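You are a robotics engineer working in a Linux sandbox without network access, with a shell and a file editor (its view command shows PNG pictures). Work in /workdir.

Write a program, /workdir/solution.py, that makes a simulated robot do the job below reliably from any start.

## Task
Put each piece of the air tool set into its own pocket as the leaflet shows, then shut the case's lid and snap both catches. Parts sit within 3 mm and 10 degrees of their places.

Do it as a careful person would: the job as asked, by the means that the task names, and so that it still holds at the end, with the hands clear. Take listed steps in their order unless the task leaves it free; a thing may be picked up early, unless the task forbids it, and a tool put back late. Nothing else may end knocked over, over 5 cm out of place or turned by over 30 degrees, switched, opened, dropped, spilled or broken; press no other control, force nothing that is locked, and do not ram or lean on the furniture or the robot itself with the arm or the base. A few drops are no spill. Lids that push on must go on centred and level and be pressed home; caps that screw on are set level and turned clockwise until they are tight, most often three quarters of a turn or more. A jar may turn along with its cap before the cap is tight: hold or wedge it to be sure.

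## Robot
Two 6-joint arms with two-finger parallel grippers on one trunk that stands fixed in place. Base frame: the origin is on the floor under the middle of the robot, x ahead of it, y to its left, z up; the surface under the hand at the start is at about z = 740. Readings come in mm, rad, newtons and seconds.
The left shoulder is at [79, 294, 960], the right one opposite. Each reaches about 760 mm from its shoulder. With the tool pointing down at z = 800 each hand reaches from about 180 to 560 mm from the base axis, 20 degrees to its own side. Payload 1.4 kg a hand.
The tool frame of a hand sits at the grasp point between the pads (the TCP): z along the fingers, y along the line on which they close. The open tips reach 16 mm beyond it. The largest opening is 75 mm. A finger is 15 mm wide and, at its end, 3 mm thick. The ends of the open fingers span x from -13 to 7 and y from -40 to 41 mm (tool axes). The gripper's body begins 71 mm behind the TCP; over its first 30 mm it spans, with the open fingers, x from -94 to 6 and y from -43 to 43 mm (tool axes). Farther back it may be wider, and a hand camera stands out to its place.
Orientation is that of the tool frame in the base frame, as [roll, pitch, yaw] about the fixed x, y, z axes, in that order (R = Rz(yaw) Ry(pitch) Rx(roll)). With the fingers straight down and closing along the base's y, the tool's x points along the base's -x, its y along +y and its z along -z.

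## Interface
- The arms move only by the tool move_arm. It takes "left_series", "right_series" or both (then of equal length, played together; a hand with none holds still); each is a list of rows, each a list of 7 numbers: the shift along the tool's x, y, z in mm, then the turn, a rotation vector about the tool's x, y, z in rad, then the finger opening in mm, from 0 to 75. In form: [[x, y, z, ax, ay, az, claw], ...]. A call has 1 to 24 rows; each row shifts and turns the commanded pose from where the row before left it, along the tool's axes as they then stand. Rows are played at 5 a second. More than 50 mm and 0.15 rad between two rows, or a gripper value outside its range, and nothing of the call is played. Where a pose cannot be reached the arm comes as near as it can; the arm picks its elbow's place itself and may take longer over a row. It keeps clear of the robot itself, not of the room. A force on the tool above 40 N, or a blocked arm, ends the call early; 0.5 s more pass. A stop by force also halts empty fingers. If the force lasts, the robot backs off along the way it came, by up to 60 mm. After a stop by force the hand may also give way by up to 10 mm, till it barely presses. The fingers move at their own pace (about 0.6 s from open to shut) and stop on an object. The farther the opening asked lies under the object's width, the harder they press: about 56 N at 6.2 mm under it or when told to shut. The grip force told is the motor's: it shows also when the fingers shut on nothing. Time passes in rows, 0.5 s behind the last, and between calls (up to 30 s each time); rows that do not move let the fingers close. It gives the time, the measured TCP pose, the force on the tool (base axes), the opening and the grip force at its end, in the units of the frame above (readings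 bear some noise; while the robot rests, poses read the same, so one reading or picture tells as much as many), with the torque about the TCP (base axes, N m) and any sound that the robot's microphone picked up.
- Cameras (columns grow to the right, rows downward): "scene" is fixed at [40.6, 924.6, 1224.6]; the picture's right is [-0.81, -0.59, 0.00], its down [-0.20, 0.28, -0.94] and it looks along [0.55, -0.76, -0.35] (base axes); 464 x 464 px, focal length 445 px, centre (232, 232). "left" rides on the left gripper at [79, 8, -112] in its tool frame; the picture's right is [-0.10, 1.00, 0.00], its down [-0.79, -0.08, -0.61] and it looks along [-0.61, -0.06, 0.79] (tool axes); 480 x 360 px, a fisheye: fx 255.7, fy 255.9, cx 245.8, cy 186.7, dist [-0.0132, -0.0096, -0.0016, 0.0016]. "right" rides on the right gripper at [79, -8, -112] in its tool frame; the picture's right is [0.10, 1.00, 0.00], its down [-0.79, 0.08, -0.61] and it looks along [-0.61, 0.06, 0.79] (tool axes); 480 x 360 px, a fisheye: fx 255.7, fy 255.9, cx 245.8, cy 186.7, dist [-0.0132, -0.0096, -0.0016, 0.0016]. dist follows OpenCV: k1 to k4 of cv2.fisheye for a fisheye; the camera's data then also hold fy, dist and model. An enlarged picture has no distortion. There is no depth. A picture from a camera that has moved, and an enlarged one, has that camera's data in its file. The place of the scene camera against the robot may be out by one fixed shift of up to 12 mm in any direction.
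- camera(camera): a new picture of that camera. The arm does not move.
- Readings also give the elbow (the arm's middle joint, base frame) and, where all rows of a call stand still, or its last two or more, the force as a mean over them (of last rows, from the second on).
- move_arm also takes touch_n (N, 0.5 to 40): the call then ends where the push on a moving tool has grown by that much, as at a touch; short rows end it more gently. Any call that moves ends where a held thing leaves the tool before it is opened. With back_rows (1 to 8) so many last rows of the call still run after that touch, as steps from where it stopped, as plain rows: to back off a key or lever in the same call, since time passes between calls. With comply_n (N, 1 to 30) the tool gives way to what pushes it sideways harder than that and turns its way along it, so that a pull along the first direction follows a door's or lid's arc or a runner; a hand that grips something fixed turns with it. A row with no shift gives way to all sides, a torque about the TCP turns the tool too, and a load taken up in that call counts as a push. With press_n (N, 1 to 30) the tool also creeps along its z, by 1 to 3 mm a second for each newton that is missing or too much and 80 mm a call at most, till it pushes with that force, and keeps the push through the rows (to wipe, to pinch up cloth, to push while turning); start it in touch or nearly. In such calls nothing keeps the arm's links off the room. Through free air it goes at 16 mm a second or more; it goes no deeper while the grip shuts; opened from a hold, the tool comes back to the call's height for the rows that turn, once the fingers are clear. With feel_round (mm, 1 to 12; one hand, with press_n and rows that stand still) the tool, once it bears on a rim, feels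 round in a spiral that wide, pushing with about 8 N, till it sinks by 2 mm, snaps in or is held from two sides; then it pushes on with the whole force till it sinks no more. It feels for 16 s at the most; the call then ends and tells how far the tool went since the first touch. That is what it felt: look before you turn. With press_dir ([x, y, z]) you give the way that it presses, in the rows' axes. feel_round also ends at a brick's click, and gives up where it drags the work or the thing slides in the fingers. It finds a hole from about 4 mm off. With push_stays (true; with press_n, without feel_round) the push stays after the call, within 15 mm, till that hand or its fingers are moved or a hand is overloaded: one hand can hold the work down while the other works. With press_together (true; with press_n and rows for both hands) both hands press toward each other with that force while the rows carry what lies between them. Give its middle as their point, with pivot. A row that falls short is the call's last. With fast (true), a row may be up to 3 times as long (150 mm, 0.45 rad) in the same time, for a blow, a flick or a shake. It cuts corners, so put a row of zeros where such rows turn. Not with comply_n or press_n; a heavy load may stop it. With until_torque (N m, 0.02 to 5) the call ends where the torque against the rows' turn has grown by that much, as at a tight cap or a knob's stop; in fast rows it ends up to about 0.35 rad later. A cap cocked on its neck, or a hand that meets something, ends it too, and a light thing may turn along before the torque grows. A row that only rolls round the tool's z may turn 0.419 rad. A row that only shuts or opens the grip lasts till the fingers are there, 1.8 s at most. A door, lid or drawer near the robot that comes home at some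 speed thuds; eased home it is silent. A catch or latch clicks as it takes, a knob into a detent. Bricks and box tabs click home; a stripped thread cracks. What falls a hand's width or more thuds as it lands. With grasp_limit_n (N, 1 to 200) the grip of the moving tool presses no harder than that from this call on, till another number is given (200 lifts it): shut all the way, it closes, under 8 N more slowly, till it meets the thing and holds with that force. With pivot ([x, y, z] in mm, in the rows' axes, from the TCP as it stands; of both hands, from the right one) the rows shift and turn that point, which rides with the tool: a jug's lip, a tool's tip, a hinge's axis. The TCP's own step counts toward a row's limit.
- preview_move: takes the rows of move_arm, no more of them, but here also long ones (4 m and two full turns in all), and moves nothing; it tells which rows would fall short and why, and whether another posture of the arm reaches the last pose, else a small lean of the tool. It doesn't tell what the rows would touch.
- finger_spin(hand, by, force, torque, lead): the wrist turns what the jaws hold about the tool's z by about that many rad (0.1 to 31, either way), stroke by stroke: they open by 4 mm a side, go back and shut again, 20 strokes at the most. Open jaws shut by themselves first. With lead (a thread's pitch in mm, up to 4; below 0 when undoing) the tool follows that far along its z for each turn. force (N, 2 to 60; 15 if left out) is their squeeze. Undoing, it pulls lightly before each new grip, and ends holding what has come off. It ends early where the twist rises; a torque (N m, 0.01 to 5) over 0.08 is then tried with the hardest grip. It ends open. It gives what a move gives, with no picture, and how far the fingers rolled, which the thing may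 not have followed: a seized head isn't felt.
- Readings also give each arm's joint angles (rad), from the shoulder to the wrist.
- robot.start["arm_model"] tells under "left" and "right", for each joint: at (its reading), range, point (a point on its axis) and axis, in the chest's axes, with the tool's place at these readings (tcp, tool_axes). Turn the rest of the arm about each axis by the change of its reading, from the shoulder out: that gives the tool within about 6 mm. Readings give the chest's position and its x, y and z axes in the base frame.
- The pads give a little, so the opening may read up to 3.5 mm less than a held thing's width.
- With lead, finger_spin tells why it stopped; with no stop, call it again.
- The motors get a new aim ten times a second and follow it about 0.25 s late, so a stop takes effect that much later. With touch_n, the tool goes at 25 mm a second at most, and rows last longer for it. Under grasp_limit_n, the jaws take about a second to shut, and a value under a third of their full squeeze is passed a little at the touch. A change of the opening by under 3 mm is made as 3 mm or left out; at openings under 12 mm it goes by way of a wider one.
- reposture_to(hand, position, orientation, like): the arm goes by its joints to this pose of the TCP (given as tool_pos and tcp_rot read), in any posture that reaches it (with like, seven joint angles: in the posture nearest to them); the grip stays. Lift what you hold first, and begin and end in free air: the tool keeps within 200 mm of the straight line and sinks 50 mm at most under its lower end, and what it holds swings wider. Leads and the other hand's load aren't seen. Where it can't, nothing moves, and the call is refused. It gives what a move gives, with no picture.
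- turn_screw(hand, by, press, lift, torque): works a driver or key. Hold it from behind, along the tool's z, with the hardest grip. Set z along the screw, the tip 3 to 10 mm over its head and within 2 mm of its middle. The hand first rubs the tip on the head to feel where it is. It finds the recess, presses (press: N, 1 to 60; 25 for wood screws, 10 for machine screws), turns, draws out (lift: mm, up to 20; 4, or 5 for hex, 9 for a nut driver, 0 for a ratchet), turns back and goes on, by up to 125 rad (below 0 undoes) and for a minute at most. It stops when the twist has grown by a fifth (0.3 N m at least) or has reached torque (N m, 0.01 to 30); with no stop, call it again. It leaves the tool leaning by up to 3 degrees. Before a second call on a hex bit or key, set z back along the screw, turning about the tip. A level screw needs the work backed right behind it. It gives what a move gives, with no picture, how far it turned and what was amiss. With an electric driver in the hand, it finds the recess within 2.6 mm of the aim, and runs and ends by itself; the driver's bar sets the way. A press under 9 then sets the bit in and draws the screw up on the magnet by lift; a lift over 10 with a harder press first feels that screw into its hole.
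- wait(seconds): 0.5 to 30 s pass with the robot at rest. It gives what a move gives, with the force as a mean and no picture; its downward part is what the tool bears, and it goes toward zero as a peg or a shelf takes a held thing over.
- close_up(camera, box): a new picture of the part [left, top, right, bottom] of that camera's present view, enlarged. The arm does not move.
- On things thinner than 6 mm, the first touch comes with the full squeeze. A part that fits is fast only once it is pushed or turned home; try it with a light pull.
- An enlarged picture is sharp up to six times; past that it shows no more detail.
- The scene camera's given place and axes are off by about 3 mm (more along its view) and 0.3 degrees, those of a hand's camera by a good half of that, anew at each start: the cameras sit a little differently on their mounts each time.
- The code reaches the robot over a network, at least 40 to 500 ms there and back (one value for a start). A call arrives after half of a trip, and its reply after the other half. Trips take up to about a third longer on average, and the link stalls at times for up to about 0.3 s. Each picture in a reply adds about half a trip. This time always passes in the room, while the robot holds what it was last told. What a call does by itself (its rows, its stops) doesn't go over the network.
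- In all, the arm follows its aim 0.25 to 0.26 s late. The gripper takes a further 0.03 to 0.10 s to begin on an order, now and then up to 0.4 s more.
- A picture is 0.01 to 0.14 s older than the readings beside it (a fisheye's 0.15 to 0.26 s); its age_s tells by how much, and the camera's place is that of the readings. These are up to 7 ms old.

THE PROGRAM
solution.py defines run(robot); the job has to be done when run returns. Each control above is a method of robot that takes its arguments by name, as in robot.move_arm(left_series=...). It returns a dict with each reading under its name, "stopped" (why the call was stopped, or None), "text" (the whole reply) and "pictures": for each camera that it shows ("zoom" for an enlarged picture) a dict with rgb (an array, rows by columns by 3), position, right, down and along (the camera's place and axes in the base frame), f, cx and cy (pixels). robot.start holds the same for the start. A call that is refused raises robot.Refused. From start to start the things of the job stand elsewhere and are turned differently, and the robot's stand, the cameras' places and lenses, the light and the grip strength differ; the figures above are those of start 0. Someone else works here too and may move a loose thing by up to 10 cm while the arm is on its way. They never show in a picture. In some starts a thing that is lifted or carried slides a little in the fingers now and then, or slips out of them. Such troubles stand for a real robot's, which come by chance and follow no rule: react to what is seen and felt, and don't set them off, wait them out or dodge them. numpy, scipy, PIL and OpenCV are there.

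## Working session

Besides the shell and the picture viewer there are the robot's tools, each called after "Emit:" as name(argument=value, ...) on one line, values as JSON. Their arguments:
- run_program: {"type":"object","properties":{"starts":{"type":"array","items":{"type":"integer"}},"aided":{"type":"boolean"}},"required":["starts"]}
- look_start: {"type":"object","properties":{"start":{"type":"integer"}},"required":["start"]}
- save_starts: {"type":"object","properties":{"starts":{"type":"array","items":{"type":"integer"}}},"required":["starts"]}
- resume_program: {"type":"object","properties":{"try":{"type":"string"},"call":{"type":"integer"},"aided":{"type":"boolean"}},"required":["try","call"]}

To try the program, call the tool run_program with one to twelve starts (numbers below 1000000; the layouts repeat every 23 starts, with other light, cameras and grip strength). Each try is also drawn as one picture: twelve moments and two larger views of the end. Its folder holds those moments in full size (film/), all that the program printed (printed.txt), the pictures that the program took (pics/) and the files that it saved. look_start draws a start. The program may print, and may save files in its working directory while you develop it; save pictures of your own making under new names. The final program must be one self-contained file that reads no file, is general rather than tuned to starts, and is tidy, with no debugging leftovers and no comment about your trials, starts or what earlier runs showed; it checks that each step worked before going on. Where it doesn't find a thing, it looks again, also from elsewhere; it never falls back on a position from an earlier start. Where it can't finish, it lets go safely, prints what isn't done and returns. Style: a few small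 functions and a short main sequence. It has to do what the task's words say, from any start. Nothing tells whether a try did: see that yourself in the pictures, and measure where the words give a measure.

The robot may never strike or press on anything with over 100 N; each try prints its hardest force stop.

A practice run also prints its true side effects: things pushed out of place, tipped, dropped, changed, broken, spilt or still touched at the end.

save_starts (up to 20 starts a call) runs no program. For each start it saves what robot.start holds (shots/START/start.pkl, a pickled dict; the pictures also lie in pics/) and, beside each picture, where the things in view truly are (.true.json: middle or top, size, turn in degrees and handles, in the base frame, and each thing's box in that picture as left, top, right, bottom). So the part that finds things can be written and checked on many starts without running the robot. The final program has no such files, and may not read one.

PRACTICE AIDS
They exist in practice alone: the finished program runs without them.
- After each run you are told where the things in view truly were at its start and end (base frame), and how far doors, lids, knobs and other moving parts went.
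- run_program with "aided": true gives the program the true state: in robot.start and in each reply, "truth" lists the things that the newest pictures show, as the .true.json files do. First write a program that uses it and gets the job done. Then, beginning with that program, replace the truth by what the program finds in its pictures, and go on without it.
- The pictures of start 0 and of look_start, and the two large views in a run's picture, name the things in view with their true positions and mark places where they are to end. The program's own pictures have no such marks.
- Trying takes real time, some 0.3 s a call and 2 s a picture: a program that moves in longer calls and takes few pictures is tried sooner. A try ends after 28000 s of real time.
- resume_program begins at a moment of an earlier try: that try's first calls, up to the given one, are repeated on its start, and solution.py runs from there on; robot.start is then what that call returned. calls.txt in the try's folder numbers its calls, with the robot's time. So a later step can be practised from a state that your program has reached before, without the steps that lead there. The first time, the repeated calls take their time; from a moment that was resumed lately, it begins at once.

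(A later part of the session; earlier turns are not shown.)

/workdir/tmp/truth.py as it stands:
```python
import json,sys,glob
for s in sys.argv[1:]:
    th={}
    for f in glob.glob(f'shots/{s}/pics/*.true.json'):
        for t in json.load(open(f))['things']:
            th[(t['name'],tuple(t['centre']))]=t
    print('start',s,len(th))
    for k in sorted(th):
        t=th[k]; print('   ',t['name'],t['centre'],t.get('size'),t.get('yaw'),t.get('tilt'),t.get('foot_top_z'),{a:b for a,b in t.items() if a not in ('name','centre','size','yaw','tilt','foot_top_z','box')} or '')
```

View /workdir/tmp/a.png

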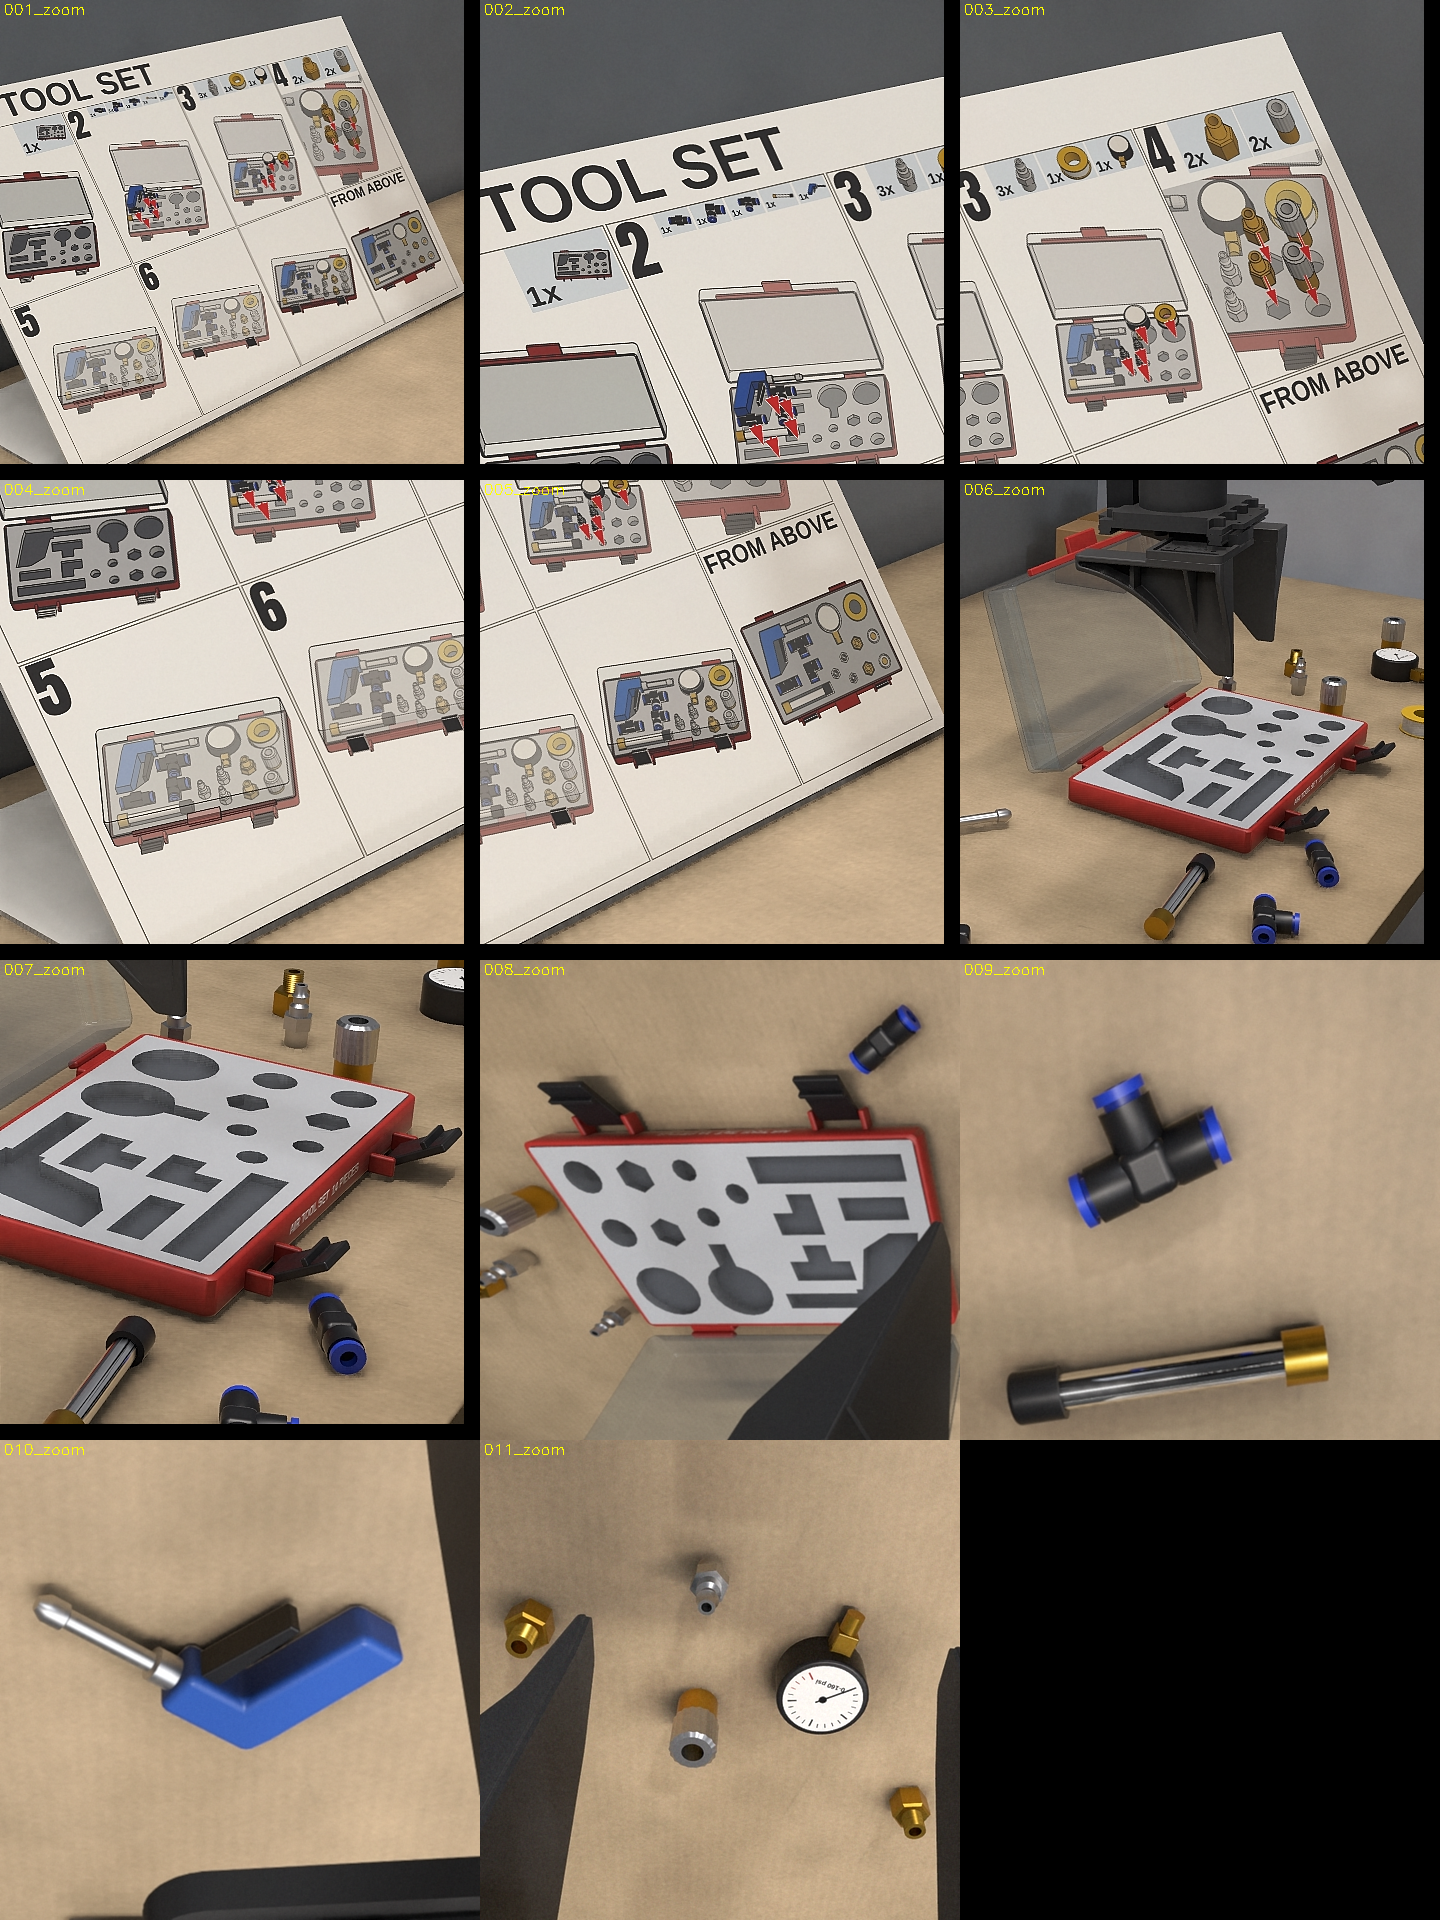

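View /workdir/runs/004_start0/film.png

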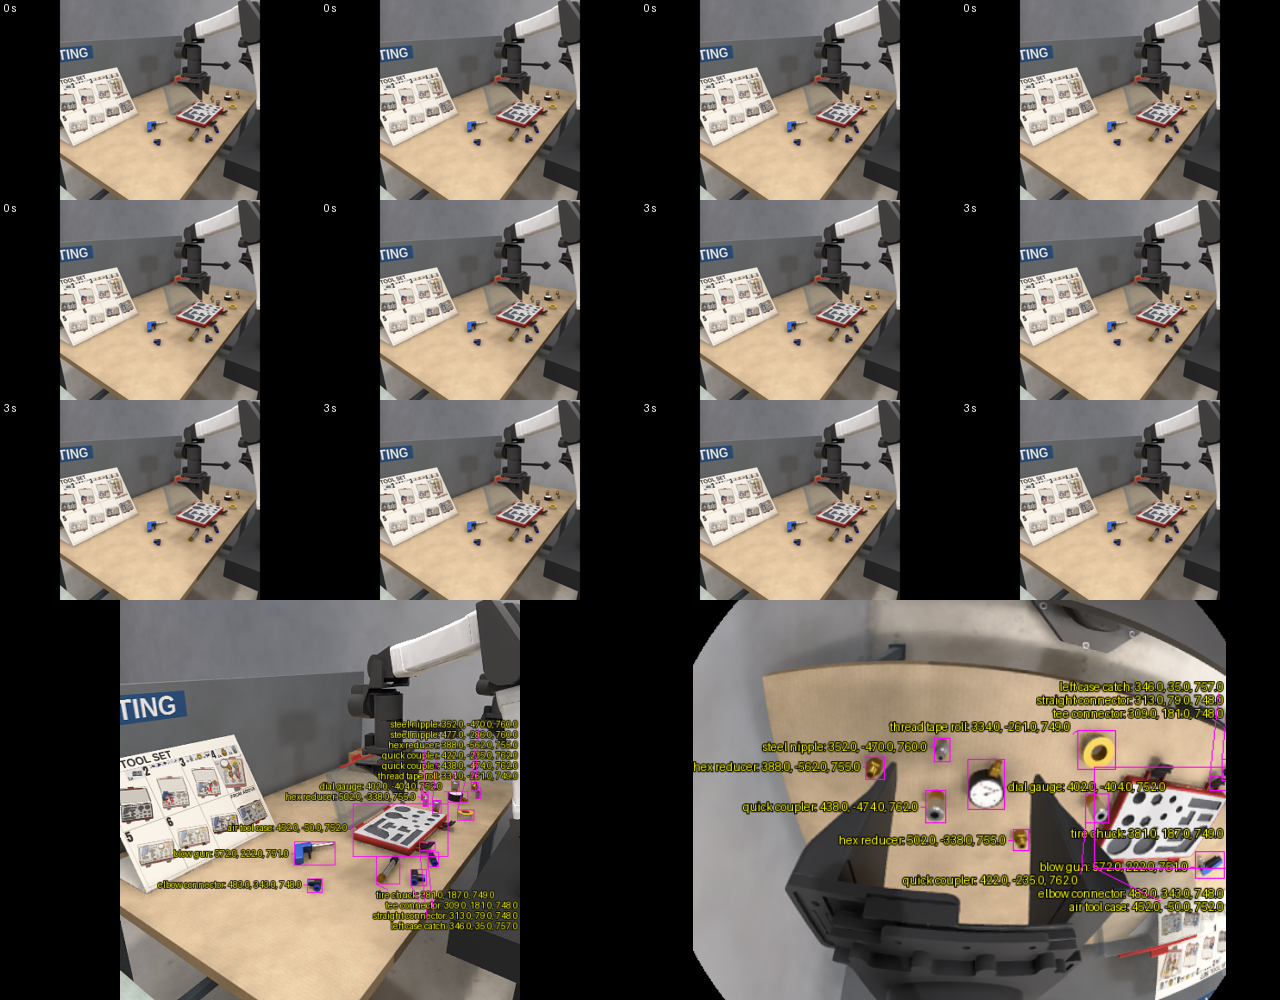

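```bash
cd /workdir; cat > tmp/lay.py <<'E'
import json,sys,glob,numpy as np,cv2,pickle
def things(s):
    th={}
    for f in glob.glob(f'shots/{s}/pics/*.true.json'):
        for t in json.load(open(f))['things']:
            th[(t['name'],tuple(t['centre']))]=t
    return list(th.values())
if __name__=='__main__':
    ims=[]
    for s in list(range(24)):
        im=np.full((700,1400,3),255,np.uint8)
        P=lambda x,y:(int(700-y),int(850-x))
        th=things(s)
        for t in th:
            if 'size' not in t: 
                cv2.circle(im,P(*t['centre'][:2]),10,(0,0,0),-1); continue
            c=np.array(t['centre'][:2]); a=np.radians(t['yaw']); R=np.array([[np.cos(a),-np.sin(a)],[np.sin(a),np.cos(a)]])
            pts=[P(*(c+R@(np.array(k)*t['size'][:2])/2)) for k in((1,1),(1,-1),(-1,-1),(-1,1))]
            cv2.polylines(im,[np.array(pts)],True,(0,0,255),3)
            cv2.putText(im,t['name'][:6],P(c[0]+15,c[1]),0,1.0,(0,0,0),2)
        case=[t for t in th if t['name']=='air tool case'][0]
        d=pickle.load(open(f'shots/{s}/start.pkl','rb'))
        print(s,len(th),case['centre'],case['yaw'],case['foot_top_z'],d['pictures']['scene']['position'],d['left_tool_pos'],d['right_tool_pos'],d['pictures']['left']['f'],d['pictures']['left']['cx'])
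        for y in(300,-300): cv2.circle(im,P(60+100,y),10,(255,0,0),-1)
        cv2.putText(im,str(s),(20,60),0,2,(255,0,0),3); cv2.rectangle(im,(0,0),(1399,699),(0,0,0),2)
        ims.append(cv2.resize(im,None,fx=.35,fy=.35,interpolation=cv2.INTER_AREA))
    cv2.imwrite('tmp/a.png',np.vstack([np.hstack(ims[i:i+3]) for i in range(0,24,3)]))
E
python3 tmp/lay.py; python3 tmp/truth.py 23 46
```

```text
0 16 [452.0, -50.0, 752.0] -90.0 [740.0, 764.0] [  40.6  924.6 1224.6] [342.4, 195.3, 963.3] [272.7, -448.6, 960.6] 255.7 245.8
1 16 [502.0, 50.0, 752.0] -90.0 [740.0, 764.0] [ 396.8 1169.7 1135.6] [304.6, 252.4, 1002.1] [296.1, -417.0, 961.8] 255.7 245.8
2 16 [452.0, 50.0, 752.0] -90.0 [740.0, 764.0] [ 114.9 1101.7 1085.3] [330.8, 301.5, 961.8] [299.9, -401.5, 959.8] 255.7 245.8
3 16 [452.0, 0.0, 752.0] -90.0 [740.0, 764.0] [ 351.9  986.7 1133.2] [334.9, 207.4, 963.0] [278.8, -444.0, 980.9] 255.7 245.8
4 16 [501.0, -50.0, 752.0] -90.0 [740.0, 764.0] [ 190.8 1269.7 1271.4] [289.7, 165.2, 1016.6] [270.3, -453.1, 960.5] 255.7 245.8
5 16 [452.0, 0.0, 752.0] -90.0 [740.0, 764.0] [ 265.5 1434.9 1191.3] [331.4, 212.3, 961.5] [283.6, -432.6, 997.0] 255.7 245.8
6 16 [402.0, 50.0, 752.0] -90.0 [740.0, 764.0] [  85.3  996.7 1132.7] [317.2, 237.7, 1026.8] [299.8, -402.5, 980.2] 255.7 245.8
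7 16 [402.0, 50.0, 752.0] -90.0 [740.0, 764.0] [ -85.  1313.5 1162.1] [320.5, 231.6, 961.7] [297.9, -400.1, 960.8] 255.7 245.8
start 23 16
    blow gun [572.0, 222.0, 751.0] [125.0, 76.0, 22.0] -126.0 0 [740.0, 762.0] 
    dial gauge [402.0, -404.0, 752.0] [50.0, 71.0, 24.0] -106.0 0 [740.0, 764.0] 
    elbow connector [483.0, 343.0, 748.0] [32.0, 32.0, 17.0] 121.0 0 [740.0, 757.0] 
    hex reducer [388.0, -562.0, 755.0] [21.0, 24.0, 30.0] -29.0 0 [740.0, 770.0] 
    hex reducer [502.0, -338.0, 755.0] [21.0, 24.0, 30.0] -112.0 0 [740.0, 770.0] 
    left case catch [346.0, 35.0, 757.0] None None None None {'handles': [[335.0, 35.0, 763.0]], 'moves': 'turns', 'axis': [0.0, -1.0, 0.0], 'pivot': [360.0, 35.0, 749.0], 'now': 60.0, 'shut_open': [0.0, 60.0]}
    quick coupler [422.0, -235.0, 762.0] [25.0, 25.0, 44.0] 79.0 0 [740.0, 784.0] 
    quick coupler [438.0, -474.0, 762.0] [25.0, 25.0, 44.0] -139.0 0 [740.0, 784.0] 
    right case catch [346.0, -135.0, 757.0] None None None None {'handles': [[335.0, -135.0, 763.0]], 'moves': 'turns', 'axis': [0.0, -1.0, 0.0], 'pivot': [360.0, -135.0, 749.0], 'now': 60.0, 'shut_open': [0.0, 60.0]}
    steel nipple [352.0, -470.0, 760.0] [16.0, 19.0, 41.0] -169.0 0 [740.0, 781.0] 
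    steel nipple [477.0, -286.0, 760.0] [16.0, 19.0, 41.0] 15.0 0 [740.0, 781.0] 
    steel nipple [533.0, -224.0, 760.0] [16.0, 19.0, 41.0] 174.0 0 [740.0, 781.0] 
    straight connector [313.0, 79.0, 748.0] [48.0, 17.0, 17.0] 123.0 0 [740.0, 757.0] 
    tee connector [309.0, 181.0, 748.0] [48.0, 33.0, 17.0] -68.0 0 [740.0, 757.0] 
    thread tape roll [334.0, -261.0, 749.0] [48.0, 48.0, 18.0] 45.0 0 [740.0, 758.0] 
    tire chuck [381.0, 187.0, 749.0] [109.0, 18.0, 18.0] -83.0 9 [739.0, 760.0] 
start 46 16
    air tool case [451.0, -50.0, 752.0] [284.0, 193.0, 24.0] -90.0 0 [740.0, 764.0] 
    blow gun [572.0, 222.0, 751.0] [125.0, 76.0, 22.0] -126.0 0 [740.0, 762.0] 
    dial gauge [402.0, -404.0, 752.0] [50.0, 71.0, 24.0] -106.0 0 [740.0, 764.0] 
    elbow connector [483.0, 343.0, 748.0] [32.0, 32.0, 17.0] 121.0 0 [740.0, 757.0] 
    hex reducer [388.0, -562.0, 755.0] [21.0, 24.0, 30.0] -29.0 0 [740.0, 770.0] 
    hex reducer [502.0, -338.0, 755.0] [21.0, 24.0, 30.0] -112.0 0 [740.0, 770.0] 
    left case catch [346.0, 35.0, 757.0] None None None None {'handles': [[335.0, 35.0, 763.0]], 'moves': 'turns', 'axis': [0.0, -1.0, 0.0], 'pivot': [360.0, 35.0, 749.0], 'now': 60.0, 'shut_open': [0.0, 60.0]}
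    quick coupler [422.0, -235.0, 762.0] [25.0, 25.0, 44.0] 79.0 0 [740.0, 784.0] 
    quick coupler [438.0, -475.0, 762.0] [25.0, 25.0, 44.0] -139.0 0 [740.0, 784.0] 
    steel nipple [352.0, -470.0, 760.0] [16.0, 19.0, 41.0] -169.0 0 [740.0, 781.0] 
    steel nipple [477.0, -286.0, 760.0] [16.0, 19.0, 41.0] 15.0 0 [740.0, 781.0] 
    steel nipple [533.0, -224.0, 760.0] [16.0, 19.0, 41.0] 174.0 0 [740.0, 781.0] 
    straight connector [313.0, 79.0, 748.0] [48.0, 17.0, 17.0] 123.0 0 [740.0, 757.0] 
    tee connector [309.0, 181.0, 748.0] [48.0, 33.0, 17.0] -68.0 0 [740.0, 757.0] 
    thread tape roll [334.0, -261.0, 749.0] [48.0, 48.0, 18.0] 44.0 0 [740.0, 758.0] 
    tire chuck [381.0, 187.0, 749.0] [109.0, 18.0, 18.0] -83.0 9 [739.0, 760.0] Traceback (most recent call last):
  File "/workdir/tmp/lay.py", line 21, in <module>
    case=[t for t in th if t['name']=='air tool case'][0]
         ~~~~~~~~~~~~~~~~~~~~~~~~~~~~~~~~~~~~~~~~~~~~~^^^
IndexError: list index out of range
```

View /workdir/tmp/a.png

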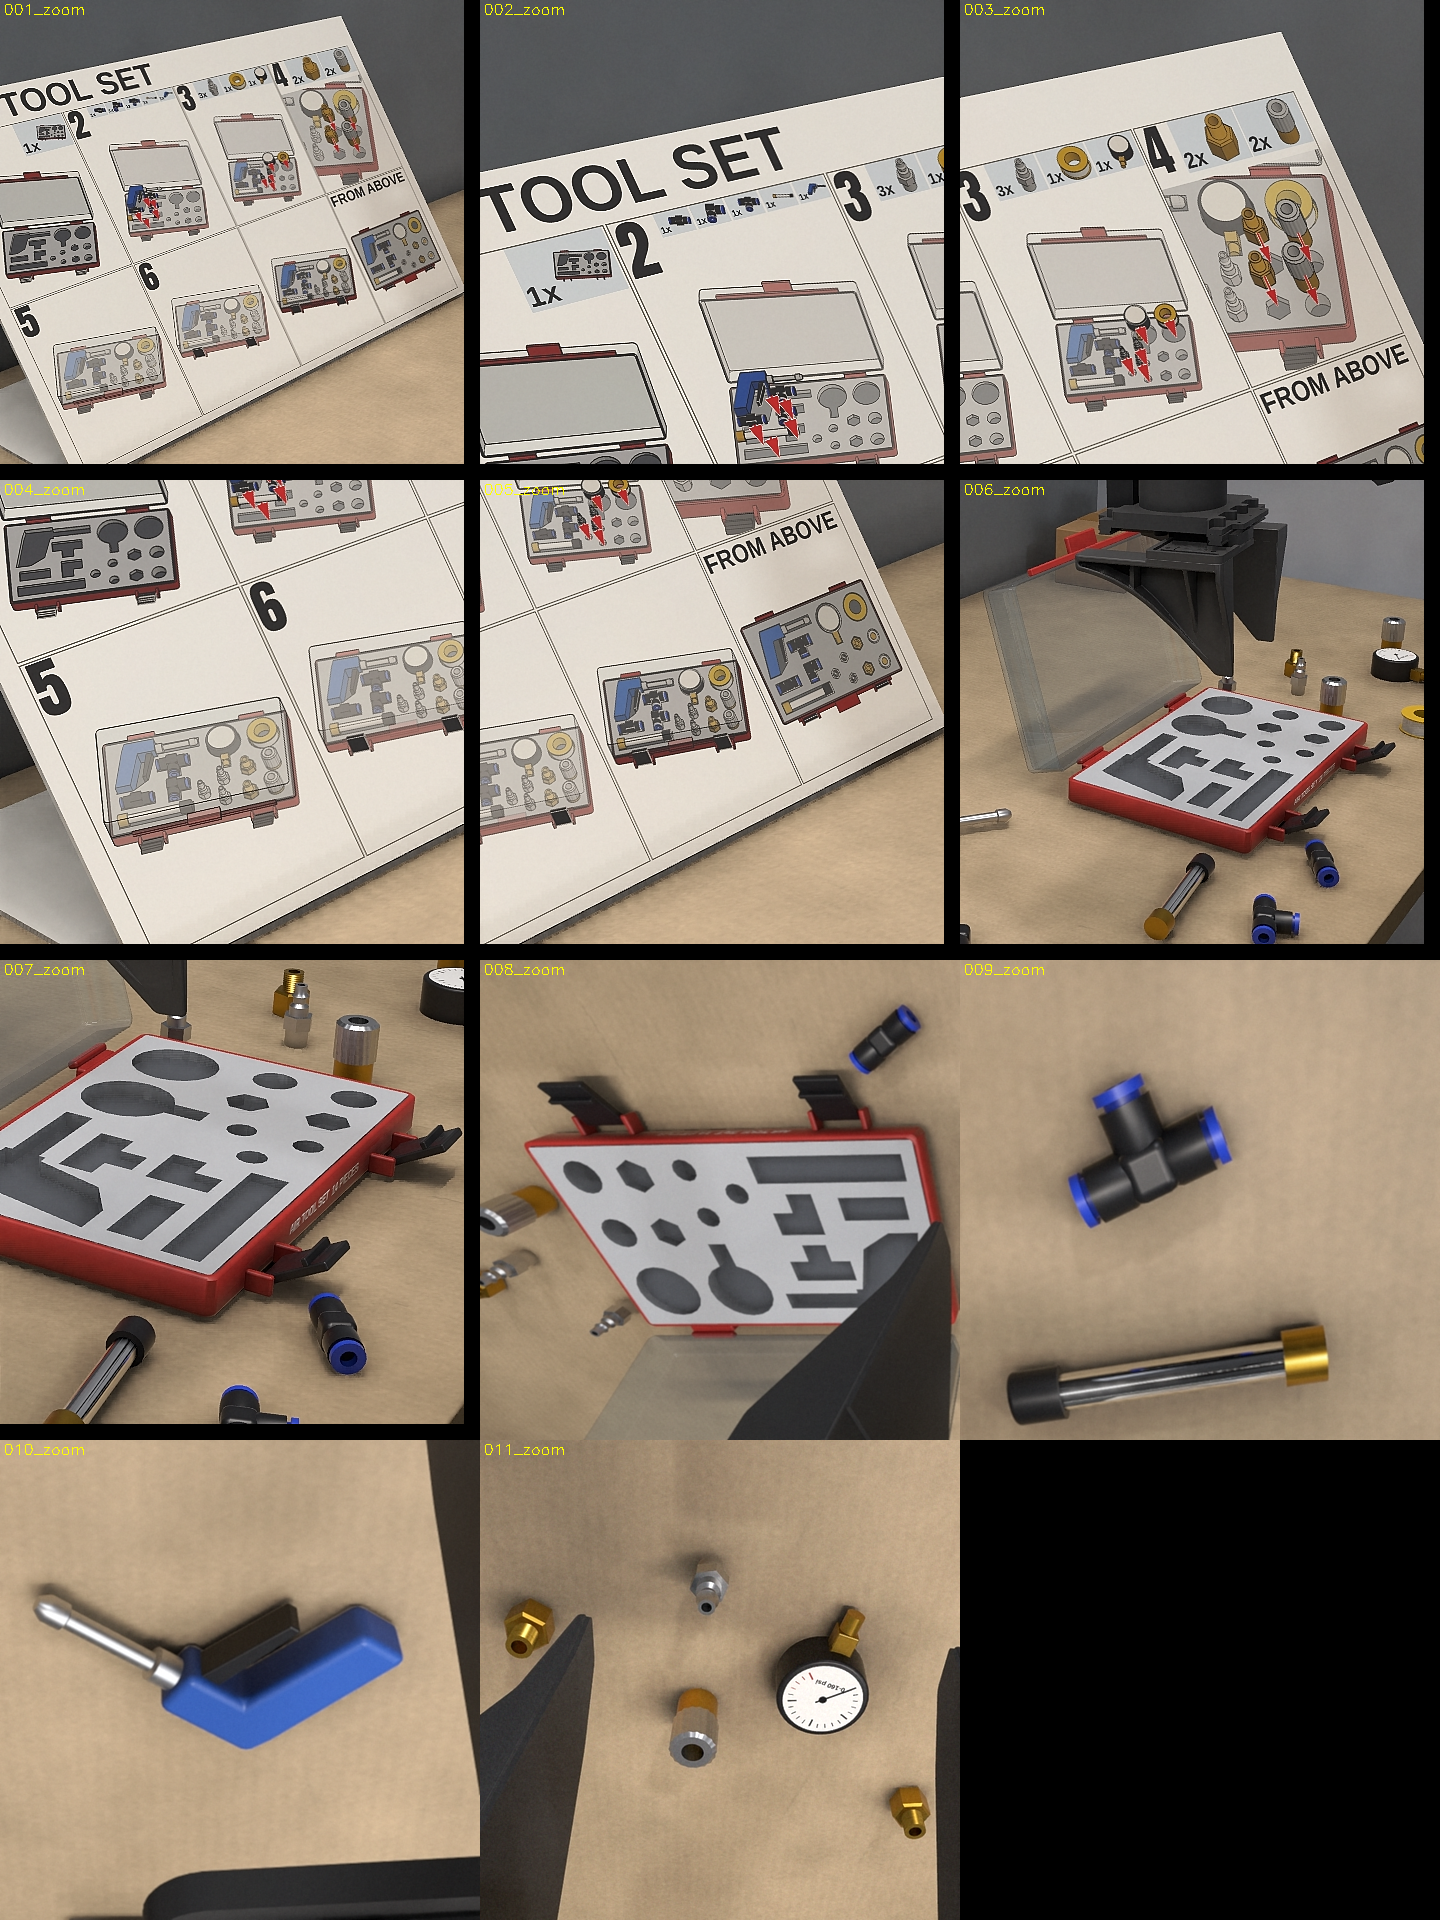

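```bash
cd /workdir; python3 - <<'E'
s=open('tmp/lay.py').read()
s=s.replace("    return list(th.values())","""    th=list(th.values())
    if not any(t['name']=='air tool case' for t in th):
        c=[t for t in th if 'catch' in t['name']][0]
        th.append(dict(name='air tool case',centre=[c['centre'][0]+106,c['centre'][1]+(-85 if 'left' in c['name'] else 85),752],size=[284,193,24],yaw=-90,foot_top_z=[0,0],ax=c['axis']))
    return th""")
s=s.replace("print(s,len(th),case['centre'],case['yaw'],case['foot_top_z'],d['pictures']['scene']['position'],d['left_tool_pos'],d['right_tool_pos'],d['pictures']['left']['f'],d['pictures']['left']['cx'])","print(s,len(th),case['centre'],case['yaw'],case.get('ax'),d['pictures']['scene']['position'],d['pictures']['scene']['f'],d['pictures']['left']['f'])")
s=s.replace("fx=.35,fy=.35","fx=.25,fy=.25").replace("ims[i:i+3]) for i in range(0,24,3)","ims[i:i+4]) for i in range(0,24,4)").replace("0,1.0,(0,0,0),2)","0,1.3,(0,0,0),3)").replace("[:6]","[:5]")
open('tmp/lay.py','w').write(s)
E
python3 tmp/lay.py
```

```text
0 16 [452.0, -50.0, 752.0] -90.0 None [  40.6  924.6 1224.6] 444.7 255.7
1 16 [502.0, 50.0, 752.0] -90.0 None [ 396.8 1169.7 1135.6] 385.2 255.7
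2 16 [452.0, 50.0, 752.0] -90.0 None [ 114.9 1101.7 1085.3] 417.1 255.7
3 16 [452.0, 0.0, 752.0] -90.0 None [ 351.9  986.7 1133.2] 441.3 255.7
4 16 [501.0, -50.0, 752.0] -90.0 None [ 190.8 1269.7 1271.4] 637.4 255.7
5 16 [452.0, 0.0, 752.0] -90.0 None [ 265.5 1434.9 1191.3] 599.5 255.7
6 16 [402.0, 50.0, 752.0] -90.0 None [  85.3  996.7 1132.7] 472.9 255.7
7 16 [402.0, 50.0, 752.0] -90.0 None [ -85.  1313.5 1162.1] 518.0 255.7
8 17 [452.0, 50.0, 752] -90 [0.0, -1.0, 0.0] [   6.8 1382.3 1177.9] 637.4 255.7
9 16 [502.0, 0.0, 752.0] -90.0 None [ 161.3  980.5 1121.4] 379.1 255.7
10 16 [451.0, -50.0, 752.0] -90.0 None [ 297.2  945.7 1130.8] 385.6 255.7
11 16 [452.0, 100.0, 752.0] -90.0 None [ 322.6 1551.7 1250. ] 604.5 255.7
12 16 [451.0, -50.0, 752.0] -90.0 None [  65.3 1157.  1246.7] 595.2 255.7Traceback (most recent call last):
  File "/workdir/tmp/lay.py", line 17, in <module>
    th=things(s)
  File "/workdir/tmp/lay.py", line 9, in things
    c=[t for t in th if 'catch' in t['name']][0]
      ~~~~~~~~~~~~~~~~~~~~~~~~~~~~~~~~~~~~~~~^^^
IndexError: list index out of range
```

View /workdir/tmp/a.png

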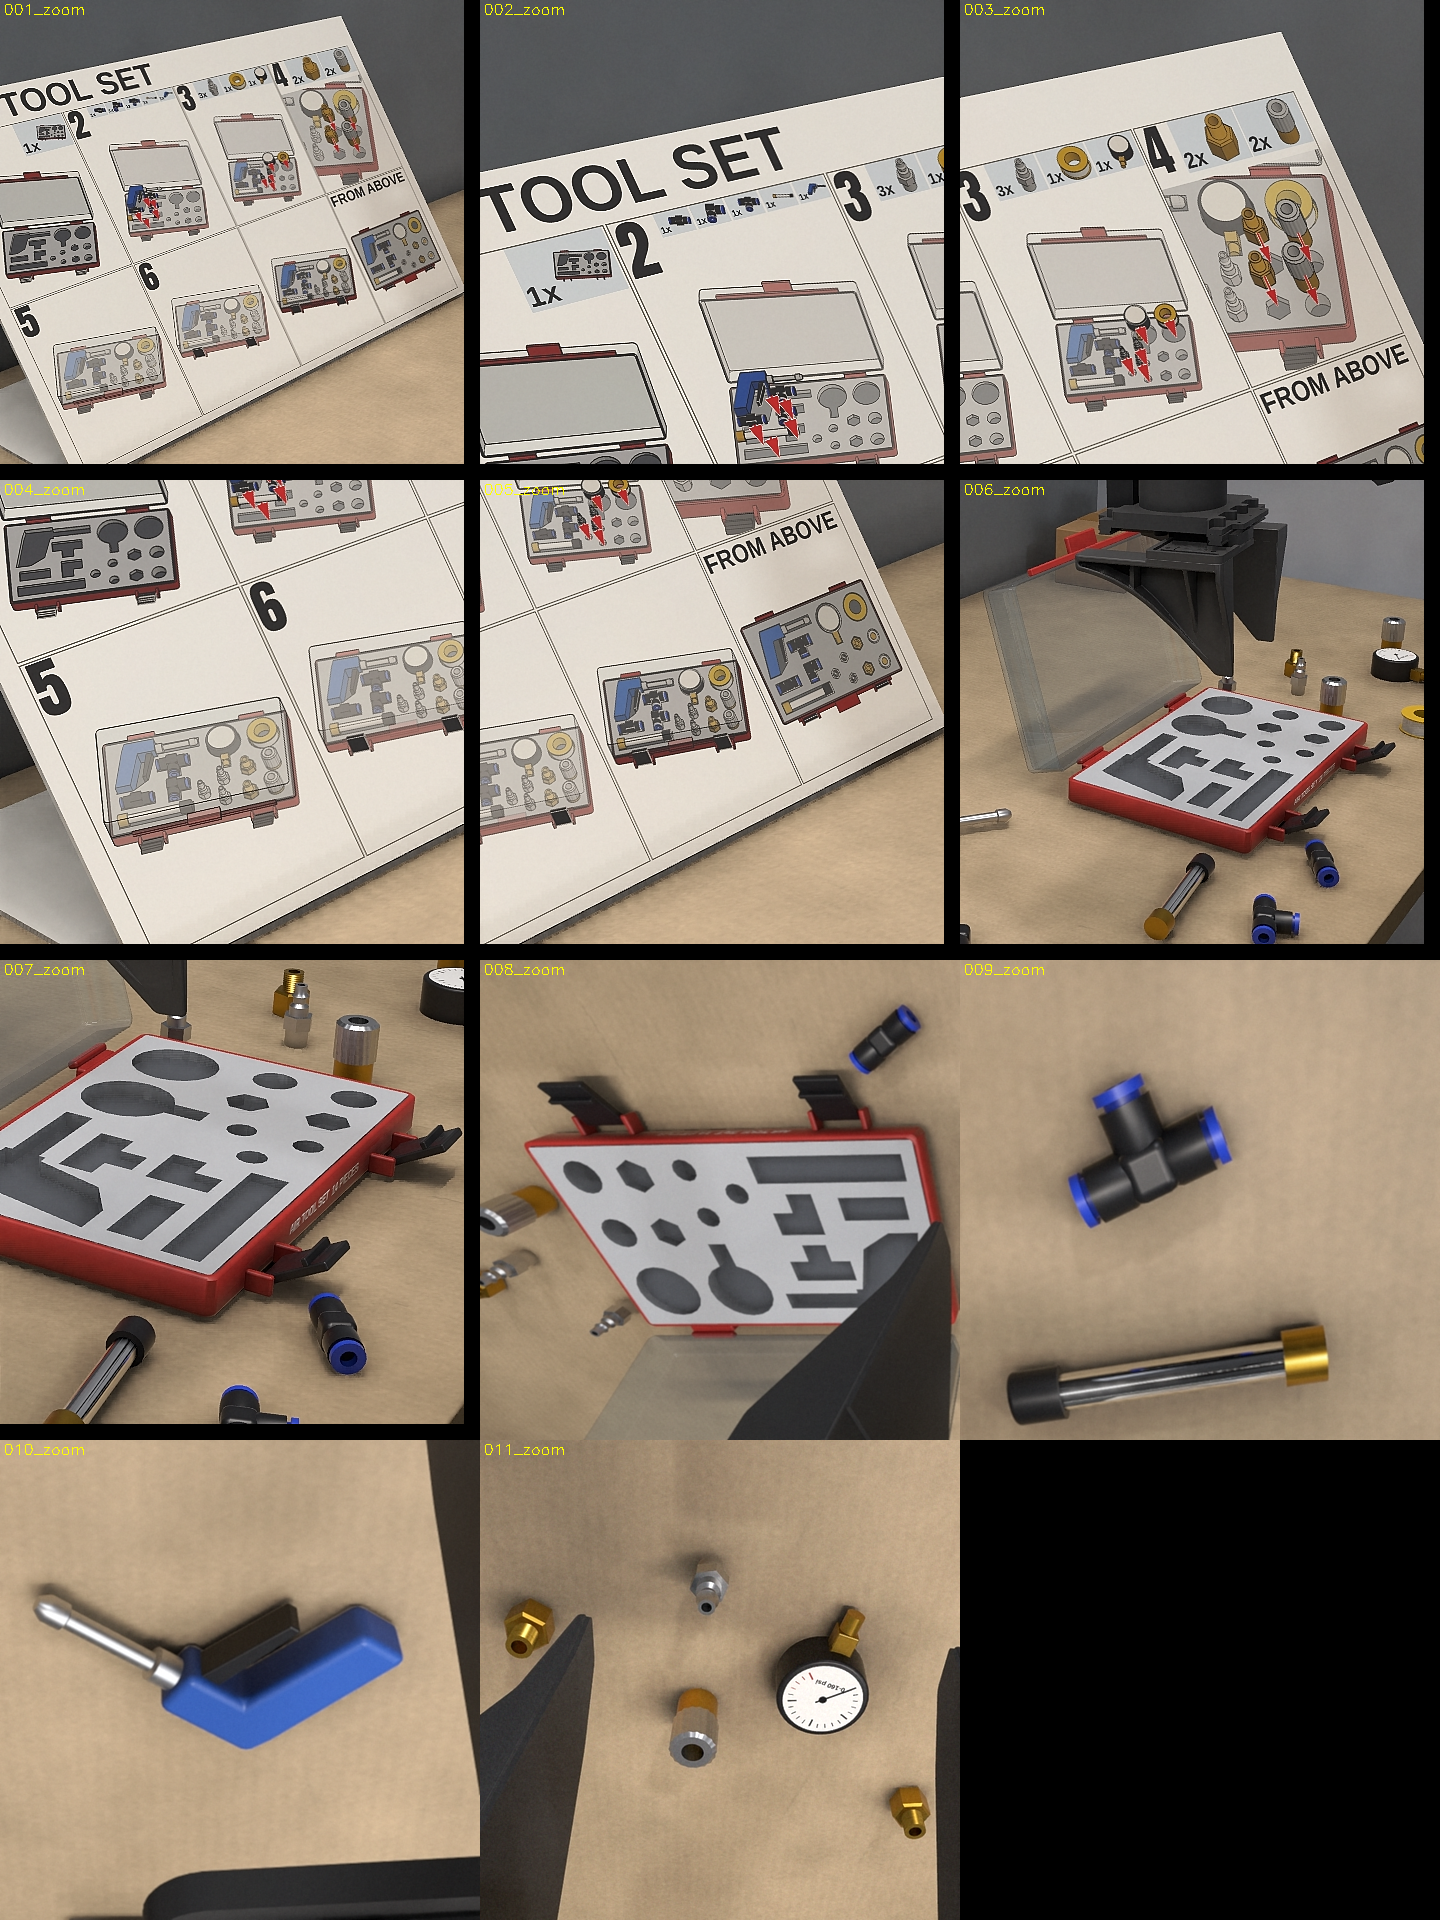

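```bash
cd /workdir; rm tmp/a.png; python3 tmp/truth.py 13; python3 - <<'E'
s=open('tmp/lay.py').read()
s=s.replace("""        c=[t for t in th if 'catch' in t['name']][0]
""","""        c=([t for t in th if 'catch' in t['name']]+[dict(name='left',centre=[0,0,0],axis=None)])[0]
""")
open('tmp/lay.py','w').write(s)
E
python3 tmp/lay.py | tail -11
```

```text
start 13 14
    blow gun [700.0, 273.0, 751.0] [125.0, 76.0, 22.0] 144.0 0 [740.0, 762.0] 
    dial gauge [469.0, -226.0, 752.0] [50.0, 71.0, 24.0] -9.0 0 [740.0, 764.0] 
    elbow connector [531.0, 306.0, 748.0] [32.0, 32.0, 17.0] -85.0 0 [740.0, 757.0] 
    hex reducer [433.0, -460.0, 755.0] [21.0, 24.0, 30.0] -176.0 0 [740.0, 770.0] 
    hex reducer [612.0, -200.0, 755.0] [21.0, 24.0, 30.0] -118.0 0 [740.0, 770.0] 
    quick coupler [448.0, -357.0, 762.0] [25.0, 25.0, 44.0] -140.0 0 [740.0, 784.0] 
    quick coupler [553.0, -248.0, 762.0] [25.0, 25.0, 44.0] 87.0 0 [740.0, 784.0] 
    steel nipple [578.0, -356.0, 760.0] [16.0, 19.0, 41.0] -57.0 0 [740.0, 781.0] 
    steel nipple [701.0, -374.0, 760.0] [16.0, 19.0, 41.0] -174.0 0 [740.0, 781.0] 
    steel nipple [718.0, -228.0, 760.0] [16.0, 19.0, 41.0] -136.0 0 [740.0, 781.0] 
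    straight connector [476.0, 365.0, 748.0] [48.0, 17.0, 17.0] 33.0 0 [740.0, 757.0] 
    tee connector [574.0, 215.0, 748.0] [48.0, 33.0, 17.0] 45.0 0 [740.0, 757.0] 
    thread tape roll [623.0, -481.0, 749.0] [48.0, 48.0, 18.0] 123.0 0 [740.0, 758.0] 
    tire chuck [441.0, 254.0, 749.0] [109.0, 18.0, 18.0] -129.0 9 [739.0, 760.0] 
13 15 [106, -85, 752] -90 None [ 383.1 1342.  1241. ] 637.4 255.7
14 16 [452.0, 50.0, 752.0] -90.0 None [-138.2  920.1 1094.8] 393.5 255.7
15 16 [452.0, 50.0, 752.0] -90.0 None [  50.9 1385.6 1154.7] 600.3 255.7
16 17 [402.0, -50.0, 752] -90 [0.0, -1.0, 0.0] [ 316.1  940.8 1215.4] 406.7 255.7
17 16 [402.0, 0.0, 752.0] -90.0 None [ -34.6 1627.2 1448.8] 637.4 255.7
18 17 [502.0, -50.0, 752] -90 [0.0, -1.0, 0.0] [ 120.4 1322.1 1125.3] 584.8 255.7
19 16 [552.0, 0.0, 752] -90 [0.0, -1.0, 0.0] [ -39.4 1274.9 1162.8] 527.0 255.7
20 17 [452.0, -50.0, 752] -90 [0.0, -1.0, 0.0] [ 206.3 1199.2 1251.9] 637.4 255.7
21 16 [501.0, -100.0, 752.0] -90.0 None [ 125.5 1232.6 1189.7] 563.1 255.7
22 17 [502.0, 100.0, 752] -90 [0.0, -1.0, 0.0] [ -51.6 1318.3 1148.6] 588.9 255.7
23 17 [452.0, -50.0, 752] -90 [0.0, -1.0, 0.0] [ 119.9  959.7 1206.2] 384.6 255.7
```

View /workdir/tmp/a.png

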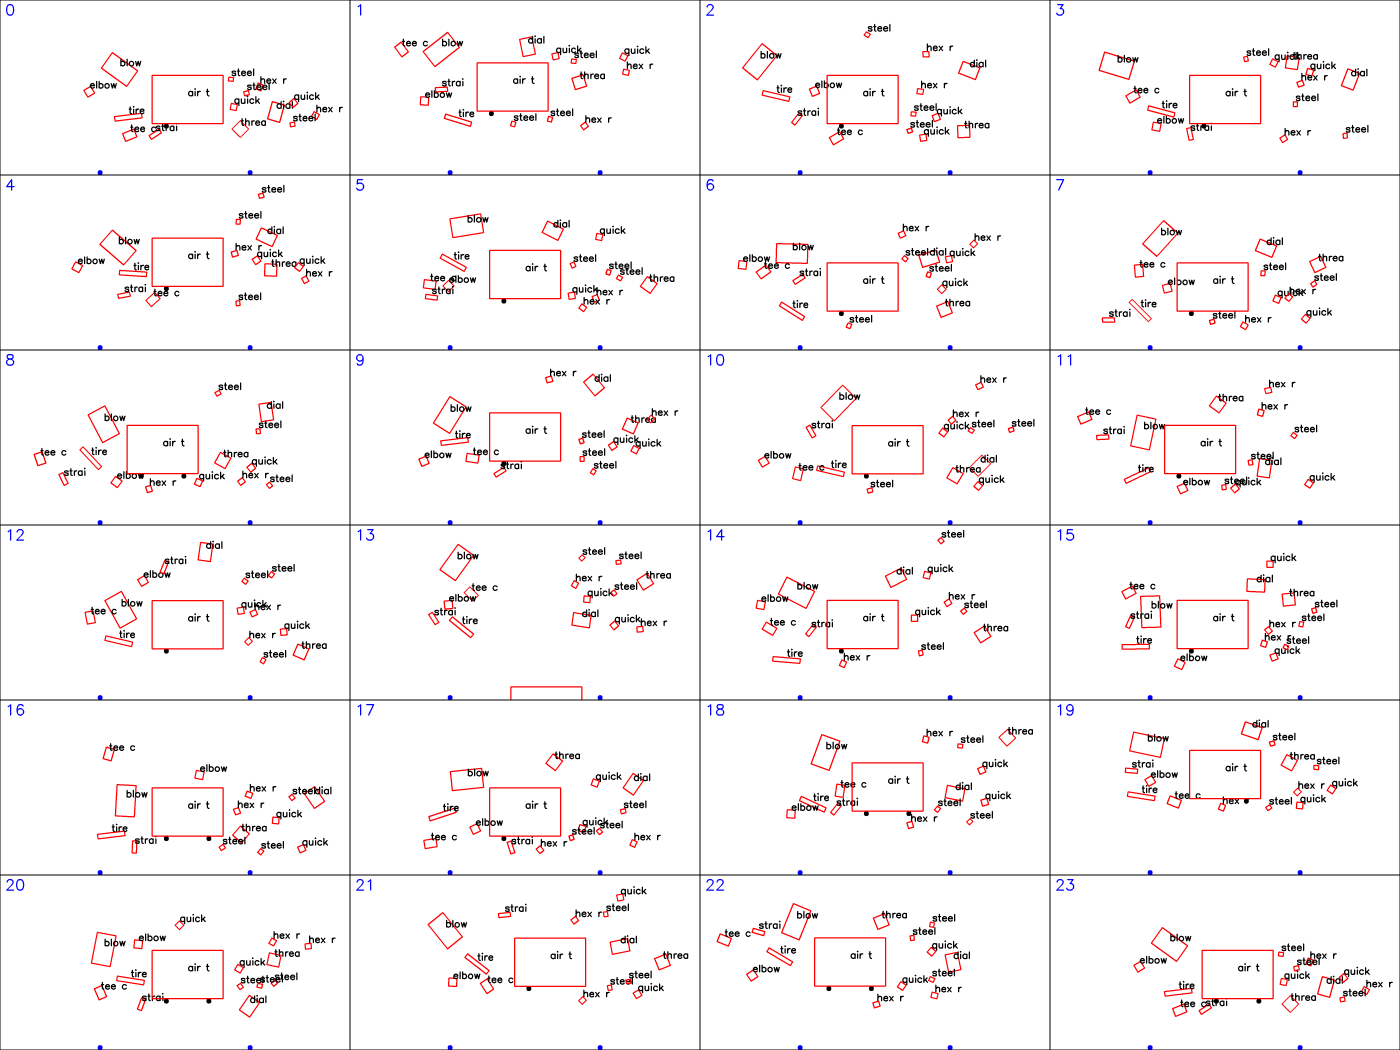

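```bash
cd /workdir; mkdir -p dev; cat > dev/lib.py <<'E'
import numpy as np, pickle, cv2
from scipy.spatial.transform import Rotation as Rot
DOWN=np.diag([-1.,1,-1])
def pose(p,R=np.eye(3)):
    T=np.eye(4); T[:3,:3]=R; T[:3,3]=p; return T
def rv(v): return Rot.from_rotvec(v).as_matrix()
def hand(p,yaw=0,pitch=0,roll=0):
    return pose(p,rv([0,0,np.radians(yaw)])@DOWN@rv([0,np.radians(pitch),0])@rv([np.radians(roll),0,0]))
def read(r,s): return pose(r[s+'_tool_pos'],Rot.from_euler('xyz',r[s+'_tcp_rot']).as_matrix())
def diff(A,B):
    return np.r_[B[:3,3]-A[:3,3],np.degrees(Rot.from_matrix(B[:3,:3]@A[:3,:3].T).as_rotvec())]
def campose(p): return pose(p['position'],Rot.from_matrix(np.c_[p['right'],p['down'],p['along']]).as_matrix())
def project(p,X,T=None):
    T=campose(p) if T is None else T
    c=(np.asarray(X,float)-T[:3,3])@T[:3,:3]
    if 'dist' in p:
        r=np.hypot(c[...,0],c[...,1])+1e-9; th=np.arctan2(r,c[...,2]); k=p['dist']
        d=th*(1+k[0]*th**2+k[1]*th**4+k[2]*th**6+k[3]*th**8)
        return np.stack([p['cx']+p['f']*d*c[...,0]/r,p['cy']+p['fy']*d*c[...,1]/r],-1)
    return np.stack([p['cx']+p['f']*c[...,0]/c[...,2],p['cy']+p['f']*c[...,1]/c[...,2]],-1)
def ray(p,uv,T=None):
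    T=campose(p) if T is None else T
    uv=np.asarray(uv,float)
    x=(uv[...,0]-p['cx'])/p['f']; y=(uv[...,1]-p['cy'])/p.get('fy',p['f'])
    if 'dist' in p:
        d=np.hypot(x,y)+1e-9; th=d.copy(); k=p['dist']
        for _ in range(8): th=d/(1+k[0]*th**2+k[1]*th**4+k[2]*th**6+k[3]*th**8)
        c=np.stack([np.sin(th)*x/d,np.sin(th)*y/d,np.cos(th)],-1)
    else:
        c=np.stack([x,y,np.ones_like(x)],-1); c/=np.linalg.norm(c,axis=-1,keepdims=True)
    return c@T[:3,:3].T
def onplane(p,uv,z,T=None):
    T=campose(p) if T is None else T
    d=ray(p,uv,T); return T[:3,3]+d*((z-T[2,3])/d[...,2])[...,None]
class Bot:
    def __init__(s,robot):
        s.r=robot; s.last=robot.start; s.log=[]
        s.cmd={h:read(robot.start,h) for h in('left','right')}; s.gap={'left':75,'right':75}
        s.fish=dict(robot.start['pictures'])
    def goto(s,h,T,gap=None,step=30,turn=.12,still=0,**kw):
        if gap is not None: s.gap[h]=gap
        A=s.cmd[h]; w=Rot.from_matrix(A[:3,:3].T@T[:3,:3]).as_rotvec(); d=T[:3,3]-A[:3,3]
        n=int(max(1,np.ceil(np.linalg.norm(d)/step),np.ceil(np.linalg.norm(w)/turn)))
        rows=[[*((A[:3,:3]@rv(w*i/n)).T@d/n),*(w/n),s.gap[h]] for i in range(n)]+[[0]*6+[s.gap[h]]]*still
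        for i in range(0,len(rows),24):
            s.last=s.r.move_arm(**{h+'_series':[[float(v) for v in r] for r in rows[i:i+24]]},**kw)
            if s.last['stopped']: print('STOP',s.last['stopped']); break
        s.cmd[h]=T.copy()
        s.log.append(dict(kind='move',h=h,cmd=T.copy(),r=s.last))
        return s.last
    def shot(s,cam,X=None,tag='',box=None,pad=0):
        if X is not None:
            p=s.fish[cam]
            T=None if cam=='scene' else read(s.last,cam)@np.linalg.inv(read(s.r.start,cam))@campose(p)
            uv=project(p,X,T); H,W=p['rgb'].shape[:2]
            box=[max(0,uv[:,0].min()-pad),max(0,uv[:,1].min()-pad),min(W,uv[:,0].max()+pad),min(H,uv[:,1].max()+pad)]
        if box is None: r=s.r.camera(camera=cam); p=r['pictures'][cam]
        else: r=s.r.close_up(camera=cam,box=[int(b) for b in box]); p=r['pictures']['zoom']
        s.log.append(dict(kind='pic',h=cam,tag=tag,p=p,r=s.last,box=box,truth=r.get('truth'),cmd=s.cmd.get(cam)))
        return p
    def save(s):
        pickle.dump(dict(start=s.r.start,log=s.log),open('log.pkl','wb'))
def corners(c,size):
    return np.array([[c[0]+a*size[0]/2,c[1]+b*size[1]/2,c[2]+d*size[2]/2] for a in(-1,1) for b in(-1,1) for d in(-1,1)])
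E
cat > solution.py <<'E'
import sys,os,time
print(os.getcwd(),os.path.exists('/workdir/dev/lib.py'),os.cpu_count())
E
cat dev/lib.py >> solution.py
cat >> solution.py <<'E'
def run(robot):
    np.set_printoptions(precision=1,suppress=True,linewidth=150)
    b=Bot(robot); t=time.time()
    case=corners([452,-50,764],[200,290,0])
    for p,yaw,pitch,roll in [([440,-50,930],0,0,0),([470,-50,900],0,20,0),([430,-50,850],0,0,0),([440,0,880],-45,0,0),([440,0,880],-90,0,0),([440,0,860],-120,0,0),([420,-50,880],40,0,0),([400,-50,880],0,-15,0),([440,20,850],-20,10,0),([380,-100,850],-30,0,0),([440,-30,920],-30,0,15),([440,-30,920],-30,0,-15)]:
        T=hand(p,yaw,pitch,roll)
        r=b.goto('left',T,still=2)
        print(p,yaw,pitch,roll,diff(T,read(r,'left')),r['left_force'],r['left_joint angles'],round(time.time()-t,1))
        b.shot('left',case,pad=10); b.shot('left')
        if yaw in(0,-90) and pitch==0: b.shot('scene',corners([p[0],p[1],p[2]+120],[260,260,260]))
    for d in [(1,0,0)]*5+[(-1,0,0)]*5+[(0,1,0)]*5+[(0,-1,0)]*5+[(0,0,-1)]*5+[(0,0,1)]*5:
        T=b.cmd['left'].copy(); T[:3,3]+=d
        r=b.goto('left',T); print(d,diff(T,read(r,'left')),r['left_tool_pos'],r['left_force'])
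    b.save()
E
```

```text
(no output)
```

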